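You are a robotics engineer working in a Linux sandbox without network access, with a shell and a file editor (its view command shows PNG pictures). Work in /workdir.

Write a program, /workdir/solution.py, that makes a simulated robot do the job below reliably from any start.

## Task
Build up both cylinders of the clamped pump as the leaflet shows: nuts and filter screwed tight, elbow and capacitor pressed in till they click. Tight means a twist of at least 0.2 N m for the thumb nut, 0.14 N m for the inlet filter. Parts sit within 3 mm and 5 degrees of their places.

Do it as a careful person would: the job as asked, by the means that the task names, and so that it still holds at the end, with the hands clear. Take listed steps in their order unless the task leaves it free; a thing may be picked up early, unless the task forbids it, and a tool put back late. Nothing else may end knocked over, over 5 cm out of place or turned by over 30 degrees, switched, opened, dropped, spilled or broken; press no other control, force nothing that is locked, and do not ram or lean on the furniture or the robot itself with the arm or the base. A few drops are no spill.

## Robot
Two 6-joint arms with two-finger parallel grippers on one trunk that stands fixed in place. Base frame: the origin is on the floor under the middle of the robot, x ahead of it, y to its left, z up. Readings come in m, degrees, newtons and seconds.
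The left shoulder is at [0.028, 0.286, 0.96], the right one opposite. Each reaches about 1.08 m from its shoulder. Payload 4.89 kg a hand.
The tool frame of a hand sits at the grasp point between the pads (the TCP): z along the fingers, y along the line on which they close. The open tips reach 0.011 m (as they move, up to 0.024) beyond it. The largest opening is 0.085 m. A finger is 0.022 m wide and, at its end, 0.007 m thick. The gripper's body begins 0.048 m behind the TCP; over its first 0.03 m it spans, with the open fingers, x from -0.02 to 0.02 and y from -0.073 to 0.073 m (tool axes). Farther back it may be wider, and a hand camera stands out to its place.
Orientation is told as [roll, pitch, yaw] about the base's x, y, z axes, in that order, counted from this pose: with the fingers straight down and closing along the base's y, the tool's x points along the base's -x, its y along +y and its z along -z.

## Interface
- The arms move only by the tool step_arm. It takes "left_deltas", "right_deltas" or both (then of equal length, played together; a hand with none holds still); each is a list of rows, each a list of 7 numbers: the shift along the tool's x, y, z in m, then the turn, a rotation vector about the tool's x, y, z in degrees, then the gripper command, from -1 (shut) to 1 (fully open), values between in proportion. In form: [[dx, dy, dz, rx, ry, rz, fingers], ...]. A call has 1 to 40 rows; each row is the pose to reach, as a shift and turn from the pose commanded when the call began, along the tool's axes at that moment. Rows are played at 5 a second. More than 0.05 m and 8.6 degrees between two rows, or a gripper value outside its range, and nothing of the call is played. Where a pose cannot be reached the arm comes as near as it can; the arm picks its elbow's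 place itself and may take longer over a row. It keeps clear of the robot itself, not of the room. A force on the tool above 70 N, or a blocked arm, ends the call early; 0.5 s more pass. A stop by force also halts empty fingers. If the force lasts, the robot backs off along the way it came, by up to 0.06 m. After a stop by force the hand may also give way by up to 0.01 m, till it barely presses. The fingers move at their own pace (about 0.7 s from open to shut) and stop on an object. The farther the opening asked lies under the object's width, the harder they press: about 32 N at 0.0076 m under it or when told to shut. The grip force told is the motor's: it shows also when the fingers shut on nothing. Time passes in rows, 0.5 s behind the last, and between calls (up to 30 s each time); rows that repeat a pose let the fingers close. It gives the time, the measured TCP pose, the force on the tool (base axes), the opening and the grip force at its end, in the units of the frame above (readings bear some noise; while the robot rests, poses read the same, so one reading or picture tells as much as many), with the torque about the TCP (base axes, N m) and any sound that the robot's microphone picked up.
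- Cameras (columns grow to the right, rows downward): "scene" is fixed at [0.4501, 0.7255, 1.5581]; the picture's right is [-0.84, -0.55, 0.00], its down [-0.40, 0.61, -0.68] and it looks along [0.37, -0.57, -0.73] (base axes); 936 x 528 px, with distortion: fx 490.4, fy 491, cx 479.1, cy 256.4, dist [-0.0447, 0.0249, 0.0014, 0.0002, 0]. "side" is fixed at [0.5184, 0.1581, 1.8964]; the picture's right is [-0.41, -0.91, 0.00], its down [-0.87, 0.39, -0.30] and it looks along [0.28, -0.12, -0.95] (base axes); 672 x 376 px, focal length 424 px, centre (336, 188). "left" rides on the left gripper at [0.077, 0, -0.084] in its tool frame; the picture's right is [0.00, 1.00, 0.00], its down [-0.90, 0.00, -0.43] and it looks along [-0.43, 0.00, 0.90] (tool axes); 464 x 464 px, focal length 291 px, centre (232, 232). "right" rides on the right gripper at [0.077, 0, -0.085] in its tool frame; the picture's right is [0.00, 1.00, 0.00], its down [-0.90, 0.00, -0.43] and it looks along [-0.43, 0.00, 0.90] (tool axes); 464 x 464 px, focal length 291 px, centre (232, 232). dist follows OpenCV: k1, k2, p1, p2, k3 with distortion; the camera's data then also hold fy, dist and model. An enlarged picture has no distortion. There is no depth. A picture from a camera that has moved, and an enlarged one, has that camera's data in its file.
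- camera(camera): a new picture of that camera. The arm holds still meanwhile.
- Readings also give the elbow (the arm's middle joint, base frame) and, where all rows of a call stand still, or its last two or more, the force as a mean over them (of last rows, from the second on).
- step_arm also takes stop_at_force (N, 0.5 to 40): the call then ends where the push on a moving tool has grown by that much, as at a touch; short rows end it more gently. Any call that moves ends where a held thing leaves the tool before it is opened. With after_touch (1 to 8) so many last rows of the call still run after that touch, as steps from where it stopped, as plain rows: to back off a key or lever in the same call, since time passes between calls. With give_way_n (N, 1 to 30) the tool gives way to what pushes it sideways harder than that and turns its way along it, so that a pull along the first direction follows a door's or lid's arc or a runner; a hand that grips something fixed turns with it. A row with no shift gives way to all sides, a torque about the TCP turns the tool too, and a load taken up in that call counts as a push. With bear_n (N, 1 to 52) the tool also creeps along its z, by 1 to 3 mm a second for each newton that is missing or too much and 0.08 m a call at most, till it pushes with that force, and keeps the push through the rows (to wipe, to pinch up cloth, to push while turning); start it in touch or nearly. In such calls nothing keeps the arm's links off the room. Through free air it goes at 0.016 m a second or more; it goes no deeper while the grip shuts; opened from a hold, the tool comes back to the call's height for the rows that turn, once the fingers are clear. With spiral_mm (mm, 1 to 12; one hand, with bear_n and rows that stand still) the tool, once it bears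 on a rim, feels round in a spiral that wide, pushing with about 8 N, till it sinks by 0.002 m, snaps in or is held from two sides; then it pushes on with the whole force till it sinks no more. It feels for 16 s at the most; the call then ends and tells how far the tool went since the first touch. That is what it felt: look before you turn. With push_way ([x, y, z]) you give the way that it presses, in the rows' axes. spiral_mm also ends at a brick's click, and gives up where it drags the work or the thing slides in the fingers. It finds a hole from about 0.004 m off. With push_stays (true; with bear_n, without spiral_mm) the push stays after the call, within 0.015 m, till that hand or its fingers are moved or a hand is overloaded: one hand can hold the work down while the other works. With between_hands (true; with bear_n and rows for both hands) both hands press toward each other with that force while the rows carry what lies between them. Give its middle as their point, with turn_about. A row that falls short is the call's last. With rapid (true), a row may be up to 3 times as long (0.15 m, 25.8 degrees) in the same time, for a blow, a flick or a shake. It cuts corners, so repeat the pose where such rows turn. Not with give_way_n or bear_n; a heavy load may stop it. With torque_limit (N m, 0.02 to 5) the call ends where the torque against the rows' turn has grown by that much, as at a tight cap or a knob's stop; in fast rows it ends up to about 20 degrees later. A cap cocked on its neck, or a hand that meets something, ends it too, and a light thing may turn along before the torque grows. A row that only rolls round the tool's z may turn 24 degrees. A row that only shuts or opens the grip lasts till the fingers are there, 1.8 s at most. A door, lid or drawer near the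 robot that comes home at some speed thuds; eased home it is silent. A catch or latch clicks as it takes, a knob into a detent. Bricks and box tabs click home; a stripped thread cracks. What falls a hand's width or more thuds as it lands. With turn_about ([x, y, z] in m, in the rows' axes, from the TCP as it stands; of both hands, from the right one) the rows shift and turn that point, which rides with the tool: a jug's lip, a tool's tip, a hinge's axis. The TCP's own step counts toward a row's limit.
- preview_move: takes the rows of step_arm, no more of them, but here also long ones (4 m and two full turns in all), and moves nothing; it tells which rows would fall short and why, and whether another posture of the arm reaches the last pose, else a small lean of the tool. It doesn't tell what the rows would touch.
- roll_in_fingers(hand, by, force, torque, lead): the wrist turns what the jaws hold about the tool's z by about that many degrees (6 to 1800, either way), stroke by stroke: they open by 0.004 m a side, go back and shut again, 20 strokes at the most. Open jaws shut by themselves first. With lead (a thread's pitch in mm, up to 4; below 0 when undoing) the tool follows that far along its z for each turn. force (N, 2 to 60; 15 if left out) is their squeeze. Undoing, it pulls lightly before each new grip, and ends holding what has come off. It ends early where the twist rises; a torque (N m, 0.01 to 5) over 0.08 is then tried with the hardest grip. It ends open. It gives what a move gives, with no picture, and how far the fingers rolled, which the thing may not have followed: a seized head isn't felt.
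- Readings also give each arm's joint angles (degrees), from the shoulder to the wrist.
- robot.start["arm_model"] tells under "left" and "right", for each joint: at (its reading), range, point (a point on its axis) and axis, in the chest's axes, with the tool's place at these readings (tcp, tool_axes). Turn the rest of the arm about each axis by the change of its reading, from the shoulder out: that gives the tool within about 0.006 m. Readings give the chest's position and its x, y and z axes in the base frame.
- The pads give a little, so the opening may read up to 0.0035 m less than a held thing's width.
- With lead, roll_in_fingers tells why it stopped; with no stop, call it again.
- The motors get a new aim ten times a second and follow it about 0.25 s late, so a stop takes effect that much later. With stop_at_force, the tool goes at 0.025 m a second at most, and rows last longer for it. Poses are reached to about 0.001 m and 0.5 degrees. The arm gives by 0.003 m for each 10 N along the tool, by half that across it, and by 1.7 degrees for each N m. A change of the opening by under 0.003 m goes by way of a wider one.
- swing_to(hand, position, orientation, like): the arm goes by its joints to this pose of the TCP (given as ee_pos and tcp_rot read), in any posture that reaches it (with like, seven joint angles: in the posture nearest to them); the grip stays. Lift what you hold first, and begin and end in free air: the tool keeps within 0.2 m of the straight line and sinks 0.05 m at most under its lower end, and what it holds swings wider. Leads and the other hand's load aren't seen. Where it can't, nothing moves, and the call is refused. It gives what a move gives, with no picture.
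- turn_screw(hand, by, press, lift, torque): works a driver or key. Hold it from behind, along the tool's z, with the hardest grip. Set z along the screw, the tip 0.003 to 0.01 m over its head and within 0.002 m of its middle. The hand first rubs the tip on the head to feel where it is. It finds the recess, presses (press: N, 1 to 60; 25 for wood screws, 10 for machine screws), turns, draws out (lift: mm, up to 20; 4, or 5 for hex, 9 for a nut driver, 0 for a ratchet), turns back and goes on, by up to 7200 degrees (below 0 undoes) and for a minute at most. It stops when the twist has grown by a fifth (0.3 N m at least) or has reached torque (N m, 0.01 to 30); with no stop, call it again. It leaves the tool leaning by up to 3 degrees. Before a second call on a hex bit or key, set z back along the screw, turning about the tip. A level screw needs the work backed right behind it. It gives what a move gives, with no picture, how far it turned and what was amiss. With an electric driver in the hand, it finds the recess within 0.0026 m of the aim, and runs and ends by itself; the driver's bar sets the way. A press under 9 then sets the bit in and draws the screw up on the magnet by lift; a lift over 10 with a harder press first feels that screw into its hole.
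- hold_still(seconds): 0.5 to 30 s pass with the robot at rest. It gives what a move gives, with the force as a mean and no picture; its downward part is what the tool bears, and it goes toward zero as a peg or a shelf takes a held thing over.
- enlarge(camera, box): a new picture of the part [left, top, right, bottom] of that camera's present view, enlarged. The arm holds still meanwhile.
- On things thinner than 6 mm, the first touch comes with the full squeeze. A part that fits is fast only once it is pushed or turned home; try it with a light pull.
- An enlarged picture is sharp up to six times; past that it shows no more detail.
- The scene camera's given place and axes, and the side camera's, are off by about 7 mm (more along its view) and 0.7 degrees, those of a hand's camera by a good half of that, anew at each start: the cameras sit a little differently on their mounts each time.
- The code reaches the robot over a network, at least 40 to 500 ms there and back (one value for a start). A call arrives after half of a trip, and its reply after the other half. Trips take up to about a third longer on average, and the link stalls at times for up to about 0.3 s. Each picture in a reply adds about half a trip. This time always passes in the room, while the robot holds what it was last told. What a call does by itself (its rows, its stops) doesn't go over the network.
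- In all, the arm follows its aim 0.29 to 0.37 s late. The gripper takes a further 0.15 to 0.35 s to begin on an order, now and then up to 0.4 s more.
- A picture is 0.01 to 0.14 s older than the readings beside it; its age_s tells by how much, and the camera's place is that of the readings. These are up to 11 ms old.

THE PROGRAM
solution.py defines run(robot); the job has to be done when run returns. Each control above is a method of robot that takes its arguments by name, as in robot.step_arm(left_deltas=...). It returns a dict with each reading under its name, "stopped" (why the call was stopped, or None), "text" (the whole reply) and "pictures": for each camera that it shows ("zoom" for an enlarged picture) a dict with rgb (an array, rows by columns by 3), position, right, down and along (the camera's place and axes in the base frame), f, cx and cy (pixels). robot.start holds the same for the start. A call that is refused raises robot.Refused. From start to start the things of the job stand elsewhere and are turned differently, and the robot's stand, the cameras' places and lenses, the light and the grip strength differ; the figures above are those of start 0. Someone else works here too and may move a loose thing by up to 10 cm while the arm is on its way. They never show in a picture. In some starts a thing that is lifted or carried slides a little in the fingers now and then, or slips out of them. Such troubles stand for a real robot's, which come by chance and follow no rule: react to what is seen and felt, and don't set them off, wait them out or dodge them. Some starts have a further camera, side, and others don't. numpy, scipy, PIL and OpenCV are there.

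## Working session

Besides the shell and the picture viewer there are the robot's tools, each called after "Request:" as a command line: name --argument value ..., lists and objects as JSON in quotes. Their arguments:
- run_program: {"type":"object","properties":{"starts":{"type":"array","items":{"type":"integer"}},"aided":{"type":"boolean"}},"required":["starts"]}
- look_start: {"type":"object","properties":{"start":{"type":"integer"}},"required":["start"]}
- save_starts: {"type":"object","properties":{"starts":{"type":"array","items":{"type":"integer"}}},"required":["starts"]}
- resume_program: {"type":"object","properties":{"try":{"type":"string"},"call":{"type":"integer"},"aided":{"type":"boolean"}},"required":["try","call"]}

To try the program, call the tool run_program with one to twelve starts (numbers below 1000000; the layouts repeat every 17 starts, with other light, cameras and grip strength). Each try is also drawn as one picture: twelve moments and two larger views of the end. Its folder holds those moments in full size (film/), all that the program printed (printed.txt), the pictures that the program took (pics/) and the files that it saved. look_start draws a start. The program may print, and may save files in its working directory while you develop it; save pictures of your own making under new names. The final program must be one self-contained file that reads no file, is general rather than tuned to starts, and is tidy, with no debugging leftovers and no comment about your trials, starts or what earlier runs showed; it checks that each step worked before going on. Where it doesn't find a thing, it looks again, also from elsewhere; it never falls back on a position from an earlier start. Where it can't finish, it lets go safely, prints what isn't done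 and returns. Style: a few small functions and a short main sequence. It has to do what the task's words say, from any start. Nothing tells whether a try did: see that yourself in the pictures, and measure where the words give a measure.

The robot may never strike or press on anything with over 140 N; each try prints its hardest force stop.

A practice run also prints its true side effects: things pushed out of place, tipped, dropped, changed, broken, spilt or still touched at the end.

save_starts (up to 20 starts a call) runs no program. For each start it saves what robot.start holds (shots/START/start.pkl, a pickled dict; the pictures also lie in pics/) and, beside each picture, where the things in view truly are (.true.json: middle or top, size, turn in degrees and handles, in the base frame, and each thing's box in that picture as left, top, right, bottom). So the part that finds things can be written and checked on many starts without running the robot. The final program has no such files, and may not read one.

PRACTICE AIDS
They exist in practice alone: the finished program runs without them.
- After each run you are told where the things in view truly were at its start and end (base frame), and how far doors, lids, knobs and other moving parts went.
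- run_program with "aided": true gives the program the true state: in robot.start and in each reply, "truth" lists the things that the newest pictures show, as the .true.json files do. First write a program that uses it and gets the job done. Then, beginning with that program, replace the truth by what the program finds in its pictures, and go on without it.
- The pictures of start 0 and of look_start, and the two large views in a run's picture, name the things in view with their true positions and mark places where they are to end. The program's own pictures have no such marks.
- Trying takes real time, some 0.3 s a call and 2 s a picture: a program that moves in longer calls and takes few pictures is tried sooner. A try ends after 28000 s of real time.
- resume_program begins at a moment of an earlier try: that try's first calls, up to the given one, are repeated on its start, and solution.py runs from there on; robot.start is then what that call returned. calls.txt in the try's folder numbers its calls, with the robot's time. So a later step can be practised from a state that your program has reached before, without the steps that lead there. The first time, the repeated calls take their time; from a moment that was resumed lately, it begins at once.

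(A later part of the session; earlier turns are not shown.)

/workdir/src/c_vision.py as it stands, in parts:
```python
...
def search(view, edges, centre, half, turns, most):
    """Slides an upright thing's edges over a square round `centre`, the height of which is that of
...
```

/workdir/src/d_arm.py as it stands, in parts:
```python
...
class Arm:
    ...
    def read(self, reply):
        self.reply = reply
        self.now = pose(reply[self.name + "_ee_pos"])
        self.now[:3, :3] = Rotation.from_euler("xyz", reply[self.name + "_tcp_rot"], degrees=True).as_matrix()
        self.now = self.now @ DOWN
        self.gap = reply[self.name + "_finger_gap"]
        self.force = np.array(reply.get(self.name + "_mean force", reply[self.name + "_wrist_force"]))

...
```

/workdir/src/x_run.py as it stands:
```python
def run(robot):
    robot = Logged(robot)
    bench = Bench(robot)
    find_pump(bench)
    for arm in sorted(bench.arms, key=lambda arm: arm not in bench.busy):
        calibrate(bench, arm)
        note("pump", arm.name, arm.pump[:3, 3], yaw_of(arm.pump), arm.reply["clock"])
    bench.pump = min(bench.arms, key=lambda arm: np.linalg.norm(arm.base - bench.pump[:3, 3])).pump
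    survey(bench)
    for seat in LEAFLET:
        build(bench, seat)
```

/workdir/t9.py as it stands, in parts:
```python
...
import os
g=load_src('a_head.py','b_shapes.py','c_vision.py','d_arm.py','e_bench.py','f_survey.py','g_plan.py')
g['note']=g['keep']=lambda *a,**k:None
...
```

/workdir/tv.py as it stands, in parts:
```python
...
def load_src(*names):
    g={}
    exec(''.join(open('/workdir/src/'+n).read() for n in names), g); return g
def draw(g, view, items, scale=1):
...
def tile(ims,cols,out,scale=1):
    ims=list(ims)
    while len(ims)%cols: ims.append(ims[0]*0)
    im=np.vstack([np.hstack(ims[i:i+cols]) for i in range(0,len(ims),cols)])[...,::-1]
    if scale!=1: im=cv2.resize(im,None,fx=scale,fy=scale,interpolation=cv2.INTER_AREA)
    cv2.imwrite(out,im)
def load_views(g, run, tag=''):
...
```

```bash
cd /workdir && cat > lg.py <<'E'
import sys,re
# usage: lg.py run [from-pattern] [n] : compact log
L=open(f'/workdir/runs/{sys.argv[1]}/log.txt').read().split('\n')
pat=sys.argv[2] if len(sys.argv)>2 else 'PLAN'; n=int(sys.argv[3]) if len(sys.argv)>3 else 60
skip=int(sys.argv[4]) if len(sys.argv)>4 else 0
idx=[i for i,l in enumerate(L) if re.search(pat,l)][skip]
out=[]
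for l in L[idx:]:
    if l.startswith('[') and 'enlarge' in l or l.startswith('# view'): continue
    l=re.sub(r" \| joint angles: \[[^\]]*\]| \| \w* ?joints allow a turn about the tool's z of: \[[^\]]*\]|ee_pos: |tcp_rot: |wrist_|finger_|grasp_|np.float64|'|_deltas|step_arm ","",l)
    l=re.sub(r"(\d\.\d{4})\d+",r"\1",l)
    if l.startswith('    '): out[-1]+=' => '+l.strip()
    else: out.append(l)
print('\n'.join(out[:n]))
E
python lg.py 011_start0 PLAN 50; grep "^# pump\|^# cal" runs/011*/log.txt
```

```text
# PLAN capacitor right 0.4656 False lean [1.8117, -6.7615, 0.0] [0.6372, -0.051, 0.7194]
[58] {right: 8 rows, last [0.0358, 0.1012, 0.2267, -0.4619, -17.8633, 9.0001, -0.0588]} => clock: 167.5 | [0.6357, -0.05, 0.8657] | [0.0, -7.0, 15.0] | force: [0.4, 0.2, 0.2] | torque: [-0.04, -0.01, -0.01] | gap: 0.0403 | force: 0.0
# spot capacitor ((0.98), [1.2, 0.5, 0.1, 0.0, 0.0, -0.0]) ((0.18), [1.2, -11.9, 0.0, -0.0, 0.0, 0.0])
[60] {right: 19 rows, last [0.0105, -0.0013, 0.0892, -0.0, -0.0, 0.0, -0.0588], stop_at_force: 6} => clock: 173.1 | [0.6364, -0.0533, 0.7762] | [0.1, -7.0, 15.0] | force: [-0.5, 0.0, 0.5] | torque: [0.01, 0.03, -0.01] | gap: 0.0403 | force: 0.1
[61] {right: 1 rows, last [0.0, -0.0, 0.0, 0.0, 0.0, 0.0, -1.0]} => clock: 174.8 | [0.6363, -0.0533, 0.7764] | [0.0, -7.0, 15.0] | force: [-0.2, 0.1, 0.1] | mean force: [-0.17, -0.01, 0.18] | torque: [-0.01, -0.02, 0.01] | gap: 0.0292 | force: 31.5
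[62] {right: 3 rows, last [-0.0024, 0.0001, -0.0199, 0.0067, -0.0, 0.0, -1.0]} => clock: 176.4 | [0.6365, -0.0521, 0.7965] | [0.1, -7.0, 15.0] | force: [0.4, 0.9, -0.9] | torque: [0.02, -0.02, 0.04] | gap: 0.0292 | force: 32.2
[63] {right: 2 rows, last [-0.0085, -0.0, -0.0695, 0.0062, -0.0, 0.0, -1.0]} => clock: 177.8 | [0.636, -0.051, 0.8674] | [0.0, -7.0, 15.0] | force: [0.0, -0.8, -0.6] | torque: [-0.03, 0.02, 0.01] | gap: 0.0292 | force: 31.6
[64] {right: 11 rows, last [-0.0935, 0.0289, 0.0171, 1.8437, 0.0001, 15.0159, -1.0]} => clock: 181.0 | [0.7187, -0.0013, 0.8616] | [0.0, -6.8, -0.3] | force: [-0.1, 0.2, -1.0] | torque: [0.0, -0.02, -0.04] | gap: 0.0292 | force: 31.6
# in hand capacitor [0.9319, 0.6942] [-0.09, 0.87, 0.66, 0.99, -0.02, -0.0]
[66] {right: 1 rows, last [0.0011, -0.0, 0.0106, -0.0248, 0.9789, -0.0066, -1.0]} => clock: 182.9 | [0.7195, -0.0009, 0.8513] | [0.1, -6.1, -0.3] | force: [-0.7, 0.5, -0.2] | torque: [-0.01, -0.04, 0.02] | gap: 0.0292 | force: 32.0
# over [0.71, -0.61, 28.58, 0.09, 0.08, -0.16] force [-0.7, 0.5, -0.2]
[67] {right: 7 rows, last [0.0006, 0.0, 0.006, 0.0031, 0.0047, -0.0088, -1.0], stop_at_force: 4} => clock: 185.3 | [0.7203, -0.0001, 0.8444] | [0.1, -6.1, -0.3] | force: [-0.9, -0.1, -0.7] | torque: [-0.01, 0.03, 0.03] | gap: 0.0292 | force: 32.2
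[68] {right: 12 rows, last [0.0025, -0.0, 0.0234, 0.0, -0.0, 0.0, -1.0], stop_at_force: 5} => clock: 188.0 | [0.7208, -0.0, 0.8305] | [0.0, -6.3, -0.3] | force: [-1.5, 0.5, -1.8] | torque: [-0.04, -0.1, 0.0] | gap: 0.0292 | force: 31.5 | heard: snap | stopped in row 9 (right hand): the force on the tool changed by as much as was asked; the commanded pose now lies on the rows line, as far along as the tool got
# down [-0.1, 0.89, 7.79, 0.29, -0.02, -0.17] force [-1.5, 0.5, -1.8]
[69] {right: 8 rows, last [-0.0, 0.0, -0.0, -0.0, -0.0, 0.0, -1.0], bear_n: 15, push_way: [0.1097, -0.0, 0.9939]} => clock: 190.6 | [0.7208, -0.0, 0.8305] | [0.0, -6.3, -0.4] | force: [-5.0, -3.1, 14.6] | mean force: [-4.51, -2.06, 13.5] | torque: [-0.11, 0.08, -0.07] | gap: 0.0292 | force: 31.7
# press [-0.09, 0.89, 7.79, 0.29, -0.02, -0.27] force [-4.51, -2.06, 13.5]
[70] {right: 8 rows, last [-0.0, 0.0, -0.0, 0.0, 0.0, -0.0, -1.0], bear_n: 30, push_way: [0.1097, 5.4210e-20, 0.9939]} => clock: 193.3 | [0.7208, -0.0, 0.8305] | [0.1, -6.4, -0.3] | force: [-8.1, -4.1, 29.4] | mean force: [-8.24, -4.3, 27.72] | torque: [-0.13, 0.16, 0.01] | gap: 0.0292 | force: 31.8
# press [-0.19, 0.98, 7.79, 0.39, 0.07, -0.16] force [-8.24, -4.3, 27.72]
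[71] {right: 8 rows, last [-0.0, 0.0, -0.0, -0.0, -0.0, 0.0, -1.0], bear_n: 45, push_way: [0.1114, -0.0017, 0.9937]} => clock: 195.9 | [0.7225, -0.0001, 0.8187] | [0.1, -6.8, -0.3] | force: [-5.5, -5.0, 43.3] | mean force: [-6.09, -3.9, 36.81] | torque: [-0.21, 0.22, -0.02] | gap: 0.0292 | force: 31.9
# press [-0.1, 3.08, -3.99, 0.79, 0.07, -0.16] force [-6.09, -3.9, 36.81]
[72] {right: 1 rows, last [0.0, -0.0, 0.0, 0.0, 0.0, -0.0, -0.1059]} => clock: 198.9 | [0.7233, 0.0003, 0.8188] | [0.1, -6.8, -0.3] | force: [0.8, 0.0, 0.0] | mean force: [-0.15, 0.01, 0.05] | torque: [-0.01, 0.02, -0.05] | gap: 0.038 | force: 0.0 | heard: pop
[73] {right: 3 rows, last [-0.0024, 0.0, -0.0199, 0.0, 0.0, -0.0, -0.1059]} => clock: 200.4 | [0.7204, -0.0001, 0.8138] | [0.1, -6.0, 0.2] | force: [0.3, 0.7, 0.8] | torque: [0.0, -0.03, 0.0] | gap: 0.038 | force: 0.3
[74] {right: 2 rows, last [-0.0107, 0.0002, -0.0894, 0.0, 0.0, -0.0, -0.1059]} => clock: 201.9 | [0.7215, 0.0013, 0.9038] | [0.1, -6.0, 0.1] | force: [0.7, 0.7, -0.7] | torque: [0.01, 0.05, 0.0] | gap: 0.038 | force: 0.0
# spot capacitor ((0.39), [0.1, 5.6, 0.0, 0.0, 0.0, 0.0]) ((0.32), [0.1, -9.1, 0.0, 0.0, 0.0, 0.0])
# truth 
# PLAN sleeve left 0.3064 False lean [0.0001, -0.0, 0.0] [0.7174, 0.2783, 0.7194]
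[76] {right: 18 rows, last [0.2172, -0.6207, -0.1996, 0.0821, 6.8002, -0.2937, -0.1059]} => clock: 210.8 | [0.4828, -0.6197, 1.0792] | [0.0, 0.6, 0.4] | force: [-0.9, 0.2, 0.5] | torque: [0.01, -0.01, 0.02] | gap: 0.038 | force: 0.0
# not arrived None [-0.0027, 0.0002, 0.0209, 0.0021, 0.6, -0.4]
[77] {right: 1 rows, last [-0.0, 0.0, -0.0, -0.0, 0.0, 0.0, -0.1059]} => clock: 212.9 | [0.4828, -0.6197, 1.0791] | [0.0, 0.6, 0.4] | force: [1.1, -0.7, -0.1] | mean force: [0.16, -0.12, 0.03] | torque: [0.02, -0.01, -0.01] | gap: 0.038 | force: 0.0
# not arrived None [-0.0027, 0.0002, 0.021, 0.0021, 0.6, -0.4]
# TROUBLE the right arm did not arrive (None)
# PLAN sleeve left 0.3064 False lean [0.0001, -0.0, 0.0] [0.7174, 0.2783, 0.7194]
[78] {left: 14 rows, last [-0.2372, -0.3419, 0.254, -0.0053, -0.0053, 0.0053, 0.4118]} => clock: 220.0 | [0.7189, 0.2799, 0.8443] | [-0.1, 0.2, 0.1] | force: [0.4, 0.2, 0.1] | torque: [0.01, 0.0, 0.03] | gap: 0.0603 | force: 0.0
# spot sleeve ((0.81), [1.1, 1.1, 0.4, 0.0, -0.0, 0.0])
[80] {left: 19 rows, last [-0.0011, -0.0012, 0.0895, -0.0049, -0.0103, 0.005, 0.4118], stop_at_force: 6} => clock: 225.6 | [0.7207, 0.278, 0.7574] | [-0.1, 0.1, 0.1] | force: [-0.5, 0.2, 0.8] | torque: [0.02, 0.02, 0.02] | gap: 0.0603 | force: 0.0
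[81] {left: 1 rows, last [-0.0, 0.0, -0.0, 0.0, 0.0, -0.0, -1.0]} => clock: 227.9 | [0.7207, 0.278, 0.7574] | [-0.1, 0.1, 0.1] | force: [0.4, -0.4, 0.2] | mean force: [0.01, -0.06, -0.1] | torque: [0.03, 0.01, 0.0] | gap: 0.0501 | force: 31.3
[82] {left: 3 rows, last [0.0001, -0.0, -0.02, -0.0048, -0.0048, 0.0048, -1.0]} => clock: 229.6 | [0.7203, 0.2789, 0.7768] | [-0.1, 0.1, 0.1] | force: [0.0, 0.5, 0.3] | torque: [-0.01, -0.02, 0.0] | gap: 0.0501 | force: 31.8
[83] {left: 2 rows, last [0.0001, -0.0001, -0.07, -0.0045, -0.0046, 0.0045, -1.0]} => clock: 230.9 | [0.7181, 0.2789, 0.8464] | [-0.1, 0.2, 0.1] | force: [-0.6, 0.6, -0.5] | torque: [0.01, -0.01, -0.01] | gap: 0.0501 | force: 31.7
[84] {left: 12 rows, last [-0.0739, -0.212, -0.0735, 0.0808, 0.105, 15.0329, -1.0]} => clock: 234.5 | [0.7941, 0.0677, 0.9208] | [-0.4, 0.3, -14.9] | force: [-0.5, -1.0, -1.3] | torque: [0.02, -0.01, 0.02] | gap: 0.0501 | force: 31.7
# in hand sleeve [0.7671, 0.74] [0.11, -0.7, 0.49, 0.26, 0.08, -0.0]
[86] {left: 1 rows, last [-0.0008, 0.0001, 0.0105, 0.0645, 0.2537, 0.005, -1.0]} => clock: 236.3 | [0.7948, 0.0685, 0.9103] | [-0.4, 0.3, -14.9] | force: [0.5, 0.7, -0.6] | torque: [0.0, 0.02, 0.03] | gap: 0.0501 | force: 31.7
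# over [-3.39, 0.7, 31.81, 0.06, -0.22, 0.13] force [0.5, 0.7, -0.6]
[87] {left: 7 rows, last [-0.0, -0.0001, 0.006, -0.009, 0.0025, 0.0051, -1.0], stop_at_force: 4} => clock: 238.7 | [0.7946, 0.0665, 0.9064] | [-0.7, 0.5, -14.9] | force: [0.0, 0.5, 0.2] | torque: [-0.02, 0.05, 0.01] | gap: 0.0501 | force: 31.3 | stopped in row 7 (left hand): the force on the tool changed by as much as was asked; the commanded pose now lies on the rows line, as far along as the tool got
# down [-1.21, 0.9, 27.92, -0.14, -0.52, 0.13] force [0.0, 0.5, 0.2]
[88] {left: 3 rows, last [-0.0, 0.0, -0.0, -0.0, -0.0, 0.0, -1.0], bear_n: 10, spiral_mm: 3, push_way: [-0.0087, 0.0122, 0.9998]} => clock: 242.6 | [0.794, 0.065, 0.8794] | [-0.1, 0.5, -14.9] | force: [0.2, 0.3, 0.0] | mean force: [-1.59, -0.99, 3.23] | torque: [0.0, 0.0, 0.01] | gap: 0.0501 | force: 32.2 | the left tool went since the first touch: [-0.0014, -0.0003, -0.0264] | stopped in row 3 (left hand): it sank and bears again, or is held from two sides; the commanded pose is now the measured one
# spiral [0.0, 0.71, 0.92, -0.14, 0.08, 0.13] force [-1.59, -0.99, 3.23]
[89] {left: 1 rows, last [-0.0, 0.0, -0.0, 0.0, 0.0, 0.0, 0.3647]} => clock: 244.4 | [0.794, 0.0649, 0.8793] | [-0.1, 0.5, -14.9] | force: [-0.9, -0.3, 0.4] | mean force: [-0.2, 0.02, 0.12] | torque: [-0.01, 0.02, 0.01] | gap: 0.0581 | force: 0.0
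[90] {left: 3 rows, last [0.0002, -0.0, -0.02, -0.0, -0.0, -0.0, 0.3647]} => clock: 246.0 | [0.795, 0.0648, 0.8992] | [-0.1, 0.5, -14.9] | force: [0.2, 0.6, -0.2] | torque: [0.0, 0.0, 0.02] | gap: 0.0581 | force: 0.1
[91] {left: 2 rows, last [0.0008, -0.0002, -0.09, -0.0, -0.0, -0.0, 0.3647]} => clock: 248.3 | [0.7954, 0.0654, 0.9878] | [-0.1, 0.5, -14.9] | force: [-0.1, 0.7, 0.7] | torque: [0.0, 0.0, -0.02] | gap: 0.0581 | force: 0.1
# spot sleeve ((0.56), [0.2, 0.6, 0.1, 0.0, -0.0, 0.0]) ((0.11), [28.7, 37.0, -0.0, -0.0, -0.0, 0.0])
runs/011_start0/log.txt:# calibrate left 6 rms 0.3432 max 1.3889 [-2.8852, 1.8743, -4.9354, 0.1267, -0.6741, 0.0222, 6.4641, -2.4463, 1.5318, -0.3144]
runs/011_start0/log.txt:# calibrate left 7 rms 0.3301 max 1.2695 [-3.0859, 1.7728, -5.427, 0.0611, -0.6252, 0.0344, 6.4422, -2.4778, 1.9158, -0.3094]
runs/011_start0/log.txt:# calibrate left 8 rms 0.3225 max 1.2369 [-3.0765, 1.5723, -5.5804, 0.0085, -0.6142, 0.0012, 6.4277, -2.4724, 1.9465, -0.269]
runs/011_start0/log.txt:# pump left [0.79, -0.0002, 0.7194] -0.1286 41.8
runs/011_start0/log.txt:# calibrate right 6 rms 0.3227 max 1.2922 [-1.9225, -2.2828, -8.4709, -0.3313, -0.1246, 0.3911, 6.48, -2.2796, 0.9136, -0.1579]
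runs/011_start0/log.txt:# calibrate right 7 rms 0.3482 max 1.5657 [-2.4466, -2.2761, -9.1925, -0.3889, -0.0014, 0.4166, 6.4446, -2.2545, 1.4751, -0.1769]
runs/011_start0/log.txt:# calibrate right 8 rms 0.3468 max 1.685 [-2.5166, -2.4613, -9.2453, -0.4317, 0.0289, 0.3767, 6.4429, -2.2531, 1.4231, -0.1548]
runs/011_start0/log.txt:# pump right [0.7901, 0.0001, 0.7189] -0.0145 77.9
runs/011_start8/log.txt:# calibrate left 6 rms 0.2097 max 0.8746 [3.114, -5.662, 0.3657, -0.2826, -0.0289, -0.0399, -4.498, -2.2933, -1.3108, 0.0059]
runs/011_start8/log.txt:# calibrate left 7 rms 0.2184 max 0.825 [3.3334, -5.3537, 0.5381, -0.1943, -0.0808, -0.0483, -4.4751, -2.26, -1.5777, -0.0076]
runs/011_start8/log.txt:# calibrate left 8 rms 0.2126 max 0.8624 [3.134, -5.3155, 0.6528, -0.1752, -0.0386, -0.0191, -4.4818, -2.2815, -1.6084, -0.0221]
runs/011_start8/log.txt:# pump left [0.7398, -0.1, 0.7198] -0.0392 34.2
runs/011_start8/log.txt:# calibrate right 6 rms 0.2945 max 1.2484 [-3.5899, 2.7986, 3.9931, 0.5106, -0.146, -0.4923, -4.17, -2.2469, -1.8008, 0.1155]
runs/011_start8/log.txt:# calibrate right 7 rms 0.2878 max 1.2708 [-3.5721, 2.7222, 3.8695, 0.4899, -0.1501, -0.4929, -4.1551, -2.2371, -1.8754, 0.1069]
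runs/011_start8/log.txt:# calibrate right 8 rms 0.273 max 1.1639 [-3.135, 2.747, 3.6815, 0.4823, -0.2445, -0.5204, -4.1526, -2.2339, -1.8308, 0.1034]
runs/011_start8/log.txt:# pump right [0.7402, -0.1, 0.7196] 0.0864 64.7
```

```bash
cd /workdir && cat > vw.py <<'E'
from tv import *
# usage: vw.py run regex cols [scale]
import re
g=load_src('a_head.py','b_shapes.py','c_vision.py')
ims=[]
for run in sys.argv[1].split(','):
  for v in load_views(g,run):
    nm=v.file.split('/')[-1][:-4]
    if not re.search(sys.argv[2],nm): continue
    it=[('',g['EDGES'][v.info['name']],fr) for m,fr in v.info.get('found',[])] if len(sys.argv)<6 else []
    im=draw(g,v,it)
    cv2.putText(im,run[-7:]+' '+nm+''.join(' %.2f'%m for m,_ in v.info.get('found',[])),(3,14),0,0.5,(255,255,0),1,cv2.LINE_AA)
    ims.append(im)
tile(ims,int(sys.argv[3]),'/workdir/tmp/v.png',float(sys.argv[4]) if len(sys.argv)>4 else 1)
E
python vw.py 011_start0,011_start8 "spot|hand" 4 0.9; python lg.py 011_start8 "in hand" 14
```

```text
# in hand capacitor [0.9615, 0.6915] [-0.14, 0.85, 1.04, 0.73, -0.16, -0.0]
[67] {right: 1 rows, last [0.0015, -0.0003, 0.0109, -0.1715, 0.7387, 0.0287, -1.0]} => clock: 161.6 | [0.6706, -0.0999, 0.8502] | [0.3, -6.5, 0.1] | force: [0.2, -1.0, -0.8] | torque: [-0.04, 0.01, 0.02] | gap: 0.0301 | force: 40.6
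# over [-0.64, 0.41, 28.06, 0.13, 0.14, 0.15] force [0.2, -1.0, -0.8]
[68] {right: 7 rows, last [0.0007, -0.0, 0.006, 0.0061, 0.0054, 0.0053, -1.0], stop_at_force: 4} => clock: 163.8 | [0.6704, -0.1006, 0.8444] | [0.5, -6.8, 0.1] | force: [2.0, 0.5, 0.8] | torque: [0.04, -0.09, 0.0] | gap: 0.0301 | force: 40.1
[69] {right: 12 rows, last [0.0026, -0.0001, 0.0234, -0.0, -0.0, 0.0, -1.0], stop_at_force: 5} => clock: 166.4 | [0.671, -0.1, 0.8305] | [0.2, -6.8, 0.1] | force: [2.8, 2.6, -1.1] | torque: [0.01, -0.17, 0.0] | gap: 0.0301 | force: 41.3 | heard: snap | stopped in row 10 (right hand): the force on the tool changed by as much as was asked; the commanded pose now lies on the rows line, as far along as the tool got
# down [-0.45, 1.1, 8.37, 0.43, 0.04, 0.14] force [2.8, 2.6, -1.1]
[70] {right: 8 rows, last [-0.0, 0.0, -0.0, -0.0, -0.0, -0.0, -1.0], bear_n: 15, push_way: [0.1184, -0.0034, 0.9929]} => clock: 168.8 | [0.671, -0.1, 0.8305] | [0.2, -6.8, 0.1] | force: [-1.6, 0.7, 15.0] | mean force: [-0.39, 1.08, 13.77] | torque: [-0.14, 0.01, -0.05] | gap: 0.0301 | force: 40.3
# press [-0.45, 1.1, 8.37, 0.43, 0.04, 0.14] force [-0.39, 1.08, 13.77]
[71] {right: 8 rows, last [-0.0, 0.0, -0.0, -0.0, -0.0, -0.0, -1.0], bear_n: 30, push_way: [0.1184, -0.0034, 0.9929]} => clock: 171.2 | [0.671, -0.1, 0.8305] | [0.3, -6.9, 0.1] | force: [-4.4, -0.5, 31.3] | mean force: [-3.73, -0.66, 28.04] | torque: [-0.13, 0.2, 0.0] | gap: 0.0301 | force: 40.5
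# press [-0.54, 1.2, 8.38, 0.53, 0.14, 0.15] force [-3.73, -0.66, 28.04]
[72] {right: 8 rows, last [-0.0, 0.0, -0.0, -0.0, 0.0, -0.0, -1.0], bear_n: 45, push_way: [0.1201, -0.0051, 0.9927]} => clock: 173.6 | [0.6719, -0.1002, 0.8197] | [0.2, -7.0, 0.0] | force: [-2.6, -2.2, 37.9] | mean force: [-3.56, -1.29, 36.75] | torque: [-0.1, 0.05, -0.03] | gap: 0.0301 | force: 40.7
# press [-0.24, 2.19, -2.42, 0.63, 0.04, 0.04] force [-3.56, -1.29, 36.75]
[73] {right: 1 rows, last [-0.0, 0.0, -0.0, -0.0, -0.0, -0.0, -0.1059]} => clock: 175.8 | [0.6719, -0.1002, 0.8197] | [0.2, -7.0, 0.0] | force: [-0.2, 1.0, 0.2] | mean force: [0.27, 0.02, 0.2] | torque: [0.01, 0.01, 0.01] | gap: 0.0384 | force: 0.2
[74] {right: 3 rows, last [-0.0024, 0.0001, -0.0199, 0.0, 0.0, -0.0, -0.1059]} => clock: 177.2 | [0.67, -0.1008, 0.8208] | [0.2, -6.4, 0.0] | force: [0.9, -0.4, 0.6] | torque: [-0.01, 0.0, -0.02] | gap: 0.0384 | force: 0.2
```

View /workdir/tmp/v.png

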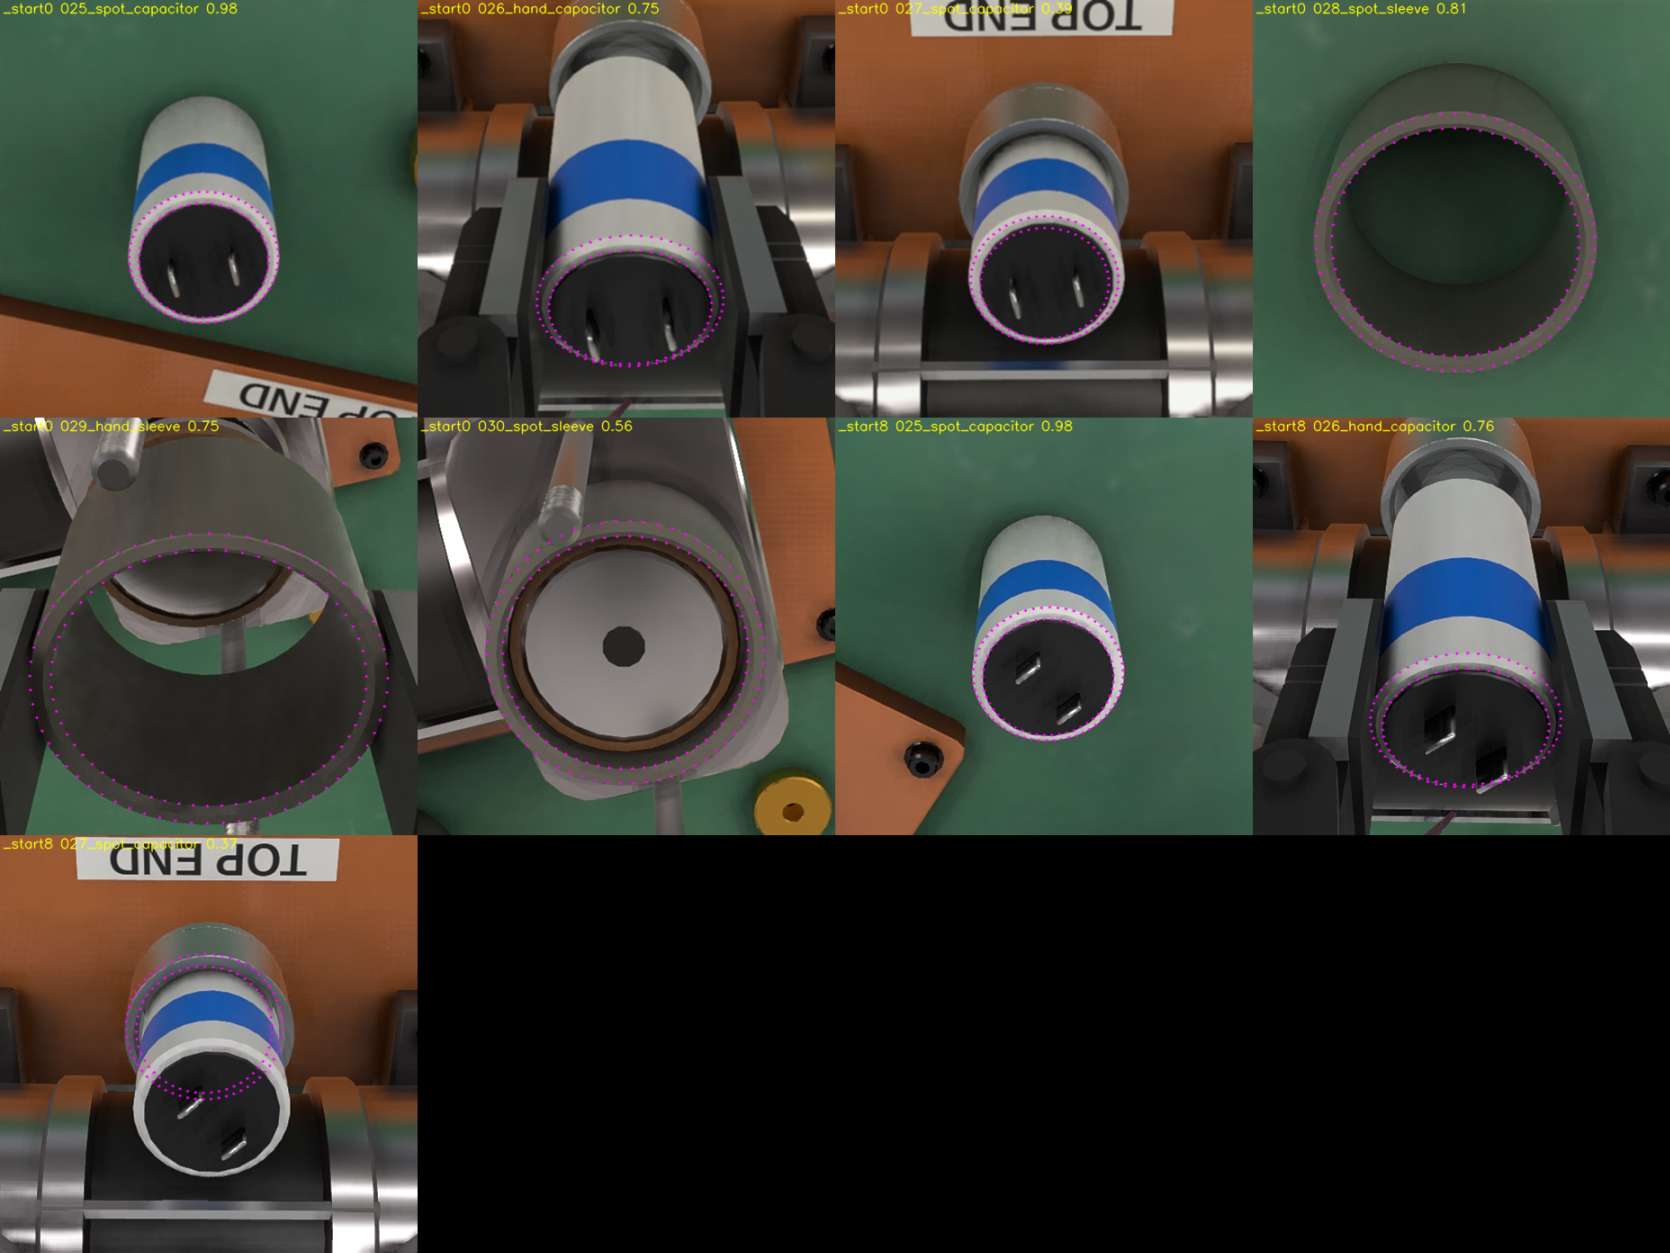

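```bash
cd /workdir && ls && cat build.sh && wc -l src/*.py && cat src/a_head.py src/b_shapes.py
```

```text
ba.py
base.py
build.sh
lg.py
m1.py
m2.py
meas.py
pics
runs
sheet.py
shots
solution.py
src
start0
t1.py
t10.py
t11.py
t2.py
t3.py
t4.py
t5.py
t6.py
t7.py
t8.py
t9.py
tmp
tv.py
vw.py
#!/bin/bash
cd /workdir
cat src/[a-w]_*.py src/z_dev.py src/x_run.py > solution.py
python -c "import ast;ast.parse(open('solution.py').read())" && wc -l solution.py
   66 src/a_head.py
  180 src/b_shapes.py
  127 src/c_vision.py
  172 src/d_arm.py
  144 src/e_bench.py
   87 src/f_survey.py
  112 src/g_plan.py
  136 src/h_hands.py
   11 src/x_run.py
   36 src/z_dev.py
 1071 total
"""Builds up both cylinders of the clamped pump, in the order of the leaflet.

Poses are 4x4 matrices and lengths are metres, but the drawings of the parts are in mm.
A part's frame has its origin under its middle, z up, and x along the line on which it is gripped.
The pump's frame lies on the bench under its middle, with x to its back and y to its left.
"""
from dataclasses import dataclass
from functools import cache

import cv2
import numpy as np
from scipy import fft, ndimage
from scipy.optimize import least_squares
from scipy.spatial import cKDTree
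from scipy.spatial.transform import Rotation

MM = 0.001
UP = np.array([0.0, 0.0, 1.0])
DOWN = np.diag([-1.0, 1.0, -1.0, 1.0])       # the tool with its fingers straight down


# ---------------------------------------------------------------- poses

def pose(place=(0, 0, 0), turn=(0, 0, 0)):
    """A pose from a place and a rotation vector in degrees."""
    matrix = np.eye(4)
    matrix[:3, :3] = Rotation.from_rotvec(turn, degrees=True).as_matrix()
    matrix[:3, 3] = place
    return matrix


def spun(yaw):
    return pose(turn=(0, 0, yaw))


def raised(frame, height):
    return pose(UP * height) @ frame


def between(a, b):
    """The shift and the rotation vector (degrees) that lead from pose a to b, in a's axes."""
    step = np.linalg.solve(a, b)
    return np.r_[step[:3, 3], Rotation.from_matrix(step[:3, :3]).as_rotvec(degrees=True)]


def carry(frame, points):
    return np.asarray(points) @ frame[:3, :3].T + frame[:3, 3]


def unit(vectors):
    return vectors / (np.linalg.norm(vectors, axis=-1, keepdims=True) + 1e-12)


def yaw_of(frame):
    return np.degrees(np.arctan2(frame[1, 0], frame[0, 0]))


def wrapped(angle):
    return (angle + 180) % 360 - 180


def apart(a, b):
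    """The level distance of two poses."""
    return np.linalg.norm(a[:2, 3] - b[:2, 3])


# ---------------------------------------------------------------- what the things look like

# A tint weighs red, green and blue so that the inside of an edge comes out higher than the outside.
LIGHT, DARK = (0.33, 0.34, 0.33), (-0.33, -0.34, -0.33)
RED, BLUE, BRASS = (1, -1, 0), (-1, 0, 1), (0.7, 0.3, -1)
NOT_GREEN, COPPER = (0.75, -1.5, 0.75), (0.3, -1, -0.3)


@dataclass
class Edge:
    """A visible edge: points with outward normals. With a wall under it, it shows the wall's foot on the near side."""
    points: np.ndarray
    normals: np.ndarray
    tint: tuple
    wall: float = 0.0
    tangents: np.ndarray = None

    def seen_from(self, eye):
        """Its points as they show from there, and the directions across them and the line of sight."""
        sight = self.points - eye
        near = np.sum(sight * self.normals, axis=1) < 0
        across = unit(np.cross(np.cross(UP, self.normals) if self.tangents is None else self.tangents, sight))
        across *= np.sign(np.sum(across * self.normals, axis=1, keepdims=True))
        return self.points - np.outer(near, self.wall * UP), across


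@dataclass
class Rod:
    """One side (+1 or -1) of the silhouette of a round rod, given by points on its axis."""
    points: np.ndarray
    radius: float
    tint: tuple
    side: int

    def seen_from(self, eye):
        sight = unit(self.points - eye)[1:-1]
        flank = self.side * unit(np.cross(np.gradient(self.points, axis=0)[1:-1], sight))
        angles = np.radians(np.arange(-90, 90, 15))[:, None, None]
        across = (np.cos(angles) * flank + np.sin(angles) * np.cross(sight, flank)).reshape(-1, 3)
        points = np.tile(self.points[1:-1], (len(angles), 1)) + self.radius * across
        off_axis = np.linalg.norm(np.cross(self.points - points[:, None], unit(points - eye)[:, None]), axis=2)
        outermost = off_axis.min(axis=1) > 0.99 * self.radius
        return points[outermost], across[outermost]


def ring(radius, z, tint, at=((0, 0),), **more):
    angles = np.linspace(0, 2 * np.pi, int(np.clip(4 * radius, 16, 64)), endpoint=False)
    normals = np.c_[np.cos(angles), np.sin(angles), 0 * angles]
    points = np.vstack([normals * radius + (x, y, z) for x, y in at])
    return Edge(points * MM, np.tile(normals, (len(at), 1)), tint, **more)


def oblong(width, length, corner, z, tint, **more):
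    """The outline of a rectangle with round corners."""
    core = np.array([width / 2 - corner, length / 2 - corner, 0])
    points, normals = [], []
    for quarter in range(4):
        arc = np.radians(90 * quarter + np.array([0, 22.5, 45, 67.5, 90]))
        arc = np.c_[np.cos(arc), np.sin(arc), 0 * arc]
        start = core * np.sign(arc[2])
        end = core * np.sign(np.cross(UP, arc[2]))
        count = int(np.ceil(64 * np.linalg.norm(end - start) / (2 * width + 2 * length)))
        side = [start + (end - start) * (k + 0.5) / count + corner * arc[4] for k in range(count)]
        bend = arc[1:4] if corner > 2 else arc[:0]
        points += list(start + corner * bend) + side
        normals += list(bend) + [arc[4]] * count
    return Edge((np.array(points) + z * UP) * MM, np.array(normals), tint, **more)


def arch(radius, y, z, facing, tint):
    """The upper half of a ring round a level axis that runs along y."""
    angles = np.radians(np.linspace(10, 170, 12))
    spokes = np.c_[np.cos(angles), 0 * angles, np.sin(angles)]
    normal = np.tile([0.0, facing, 0.0], (len(angles), 1))
    return Edge((radius * spokes + (0, y, z)) * MM, normal, tint, tangents=np.cross(spokes, normal))


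def rod(path, radius, tint):
    """Both sides of a rod whose axis runs through these points of the y-z plane."""
    return [Rod(np.insert(np.array(path, float), 0, 0, axis=1) * MM, radius * MM, tint, side) for side in (1, -1)]


def stud_holes(z, tint=DARK):
    return ring(3.35, z, tint, at=((0, 34), (0, -34)))


def head_edges(boss):
    return [oblong(56, 86, 14, 22, NOT_GREEN, wall=22 * MM), ring(9.5, 26, boss, at=((-14, 0),), wall=4 * MM),
            ring(5.4, 22, DARK, at=((14, 0),)), stud_holes(22)]


def pipe_edges():
    half = [(y, 35) for y in range(3, 42, 4)] + [(42 + 10 * np.sin(a), 25 + 10 * np.cos(a)) for a in np.radians(range(0, 91, 15))]
    half += [(52, z) for z in (22, 19, 16, 13)]
    return rod([(-y, z) for y, z in half[::-1]] + half, 5.8, COPPER)


EDGES = {
    "piston": [ring(3.8, 0, DARK), ring(21, -1, BRASS, wall=4 * MM), ring(18.6, -0.5, BLUE)],
    "cup": [ring(19, 0, BLUE)],
    "capacitor": [ring(13, 54.6, DARK), ring(15, 53.5, LIGHT)],
    "sleeve": [ring(24.8, 33.7, (1.1, -1.2, 1.1)), ring(22, 33, DARK)],
    "plate": [oblong(55.6, 85.6, 14, 10, LIGHT), stud_holes(10),
              ring(3.6, 10.4, DARK, at=((12.5, 0), (-12.5, 0), (0, 13.5), (0, -13.5)))],
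    "reed": [oblong(14, 40, 6.9, 1, BLUE, wall=MM), oblong(6, 11, 0.5, 1, BRASS)],
    "keeper": [oblong(13.6, 31, 4.5, 5.5, BRASS), oblong(6.2, 11.2, 0.5, 6.5, BLUE)],
    "gasket": [oblong(56, 86, 14, 2, RED, wall=2 * MM), oblong(38, 48, 5, 2, (-1, 1, 0))],
    "inlet head": head_edges(BLUE),
    "outlet head": head_edges(RED),
    "nut": [ring(12.2, 11.8, BRASS), ring(3.3, 12, DARK)],
    "filter": [ring(11, 47.3, BRASS), ring(16, 44, DARK, wall=24 * MM)],
    "elbow": [oblong(15.2, 15.2, 1, 29.5, BRASS), arch(6.5, 19.5, 21, -1, BLUE), *rod([(y, 21) for y in np.linspace(19.5, 22, 6)], 6.7, BLUE)],
    "pipe": pipe_edges(),
}


@dataclass
class Kind:
    """Sizes in mm. `turns` is the turn after which the part looks the same (0: round),
    `tips` the height of the finger tips over its foot when it is gripped."""
    count: int
    width: float
    length: float
    height: float
    turns: int
    tips: float
    perch: float = 0.0      # how high over the bench it waits


KINDS = {
    "capacitor": Kind(1, 30, 30, 62, 0, 33),
    "sleeve": Kind(2, 50, 50, 34, 0, 16),
    "plate": Kind(2, 56, 86, 10, 180, 2.5),
    "reed": Kind(2, 14, 40, 1, 180, -3, perch=21),
    "keeper": Kind(2, 14, 32, 7, 180, 1, perch=21),
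    "gasket": Kind(2, 56, 86, 2, 180, -3, perch=21),
    "inlet head": Kind(1, 56, 86, 26, 360, 5),
    "outlet head": Kind(1, 56, 86, 26, 360, 5),
    "nut": Kind(4, 25, 25, 12, 0, 3.5),
    "elbow": Kind(1, 16, 45, 30, 360, 19),
    "filter": Kind(1, 32, 32, 47, 0, 26),
    "pipe": Kind(1, 12, 118, 41, 180, 27),
}


@dataclass
class Seat:
    """Where a part belongs on the pump (mm and degrees), how high over that it first meets
    something on its way down, and how it is made fast."""
    name: str
    x: float
    y: float
    z: float
    yaw: float
    entry: float
    click: bool = False
    twist: float = 0.0

    @property
    def frame(self):
        return pose(np.array([self.x, self.y, self.z]) * MM) @ spun(self.yaw)


LEFT, RIGHT = 66, -66
LEAFLET = [
    Seat("capacitor", -68, 0, 47, 0, 26, click=True),
    *(Seat("sleeve", 0, y, 122, 0, 29) for y in (LEFT, RIGHT)),
    *(Seat("plate", 0, y, 156, 90, 41) for y in (LEFT, RIGHT)),
    *(Seat("reed", 0, y, 166, 90, 9) for y in (LEFT, RIGHT)),
    *(Seat("keeper", 0, y, 167, 90, 8) for y in (LEFT, RIGHT)),
    *(Seat("gasket", 0, y, 166, 90, 31) for y in (LEFT, RIGHT)),
    Seat("inlet head", 0, LEFT, 168, -90, 29),
    Seat("outlet head", 0, RIGHT, 168, 90, 29),
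    *(Seat("nut", x, y, 190, 0, 7, twist=0.2) for y in (LEFT, RIGHT) for x in (34, -34)),
    Seat("elbow", 0, RIGHT - 14, 185, 180, 9, click=True),
    Seat("filter", 0, LEFT + 14, 185, 0, 9, twist=0.14),
    Seat("pipe", 0, 0, 181, 0, 9),
]
```

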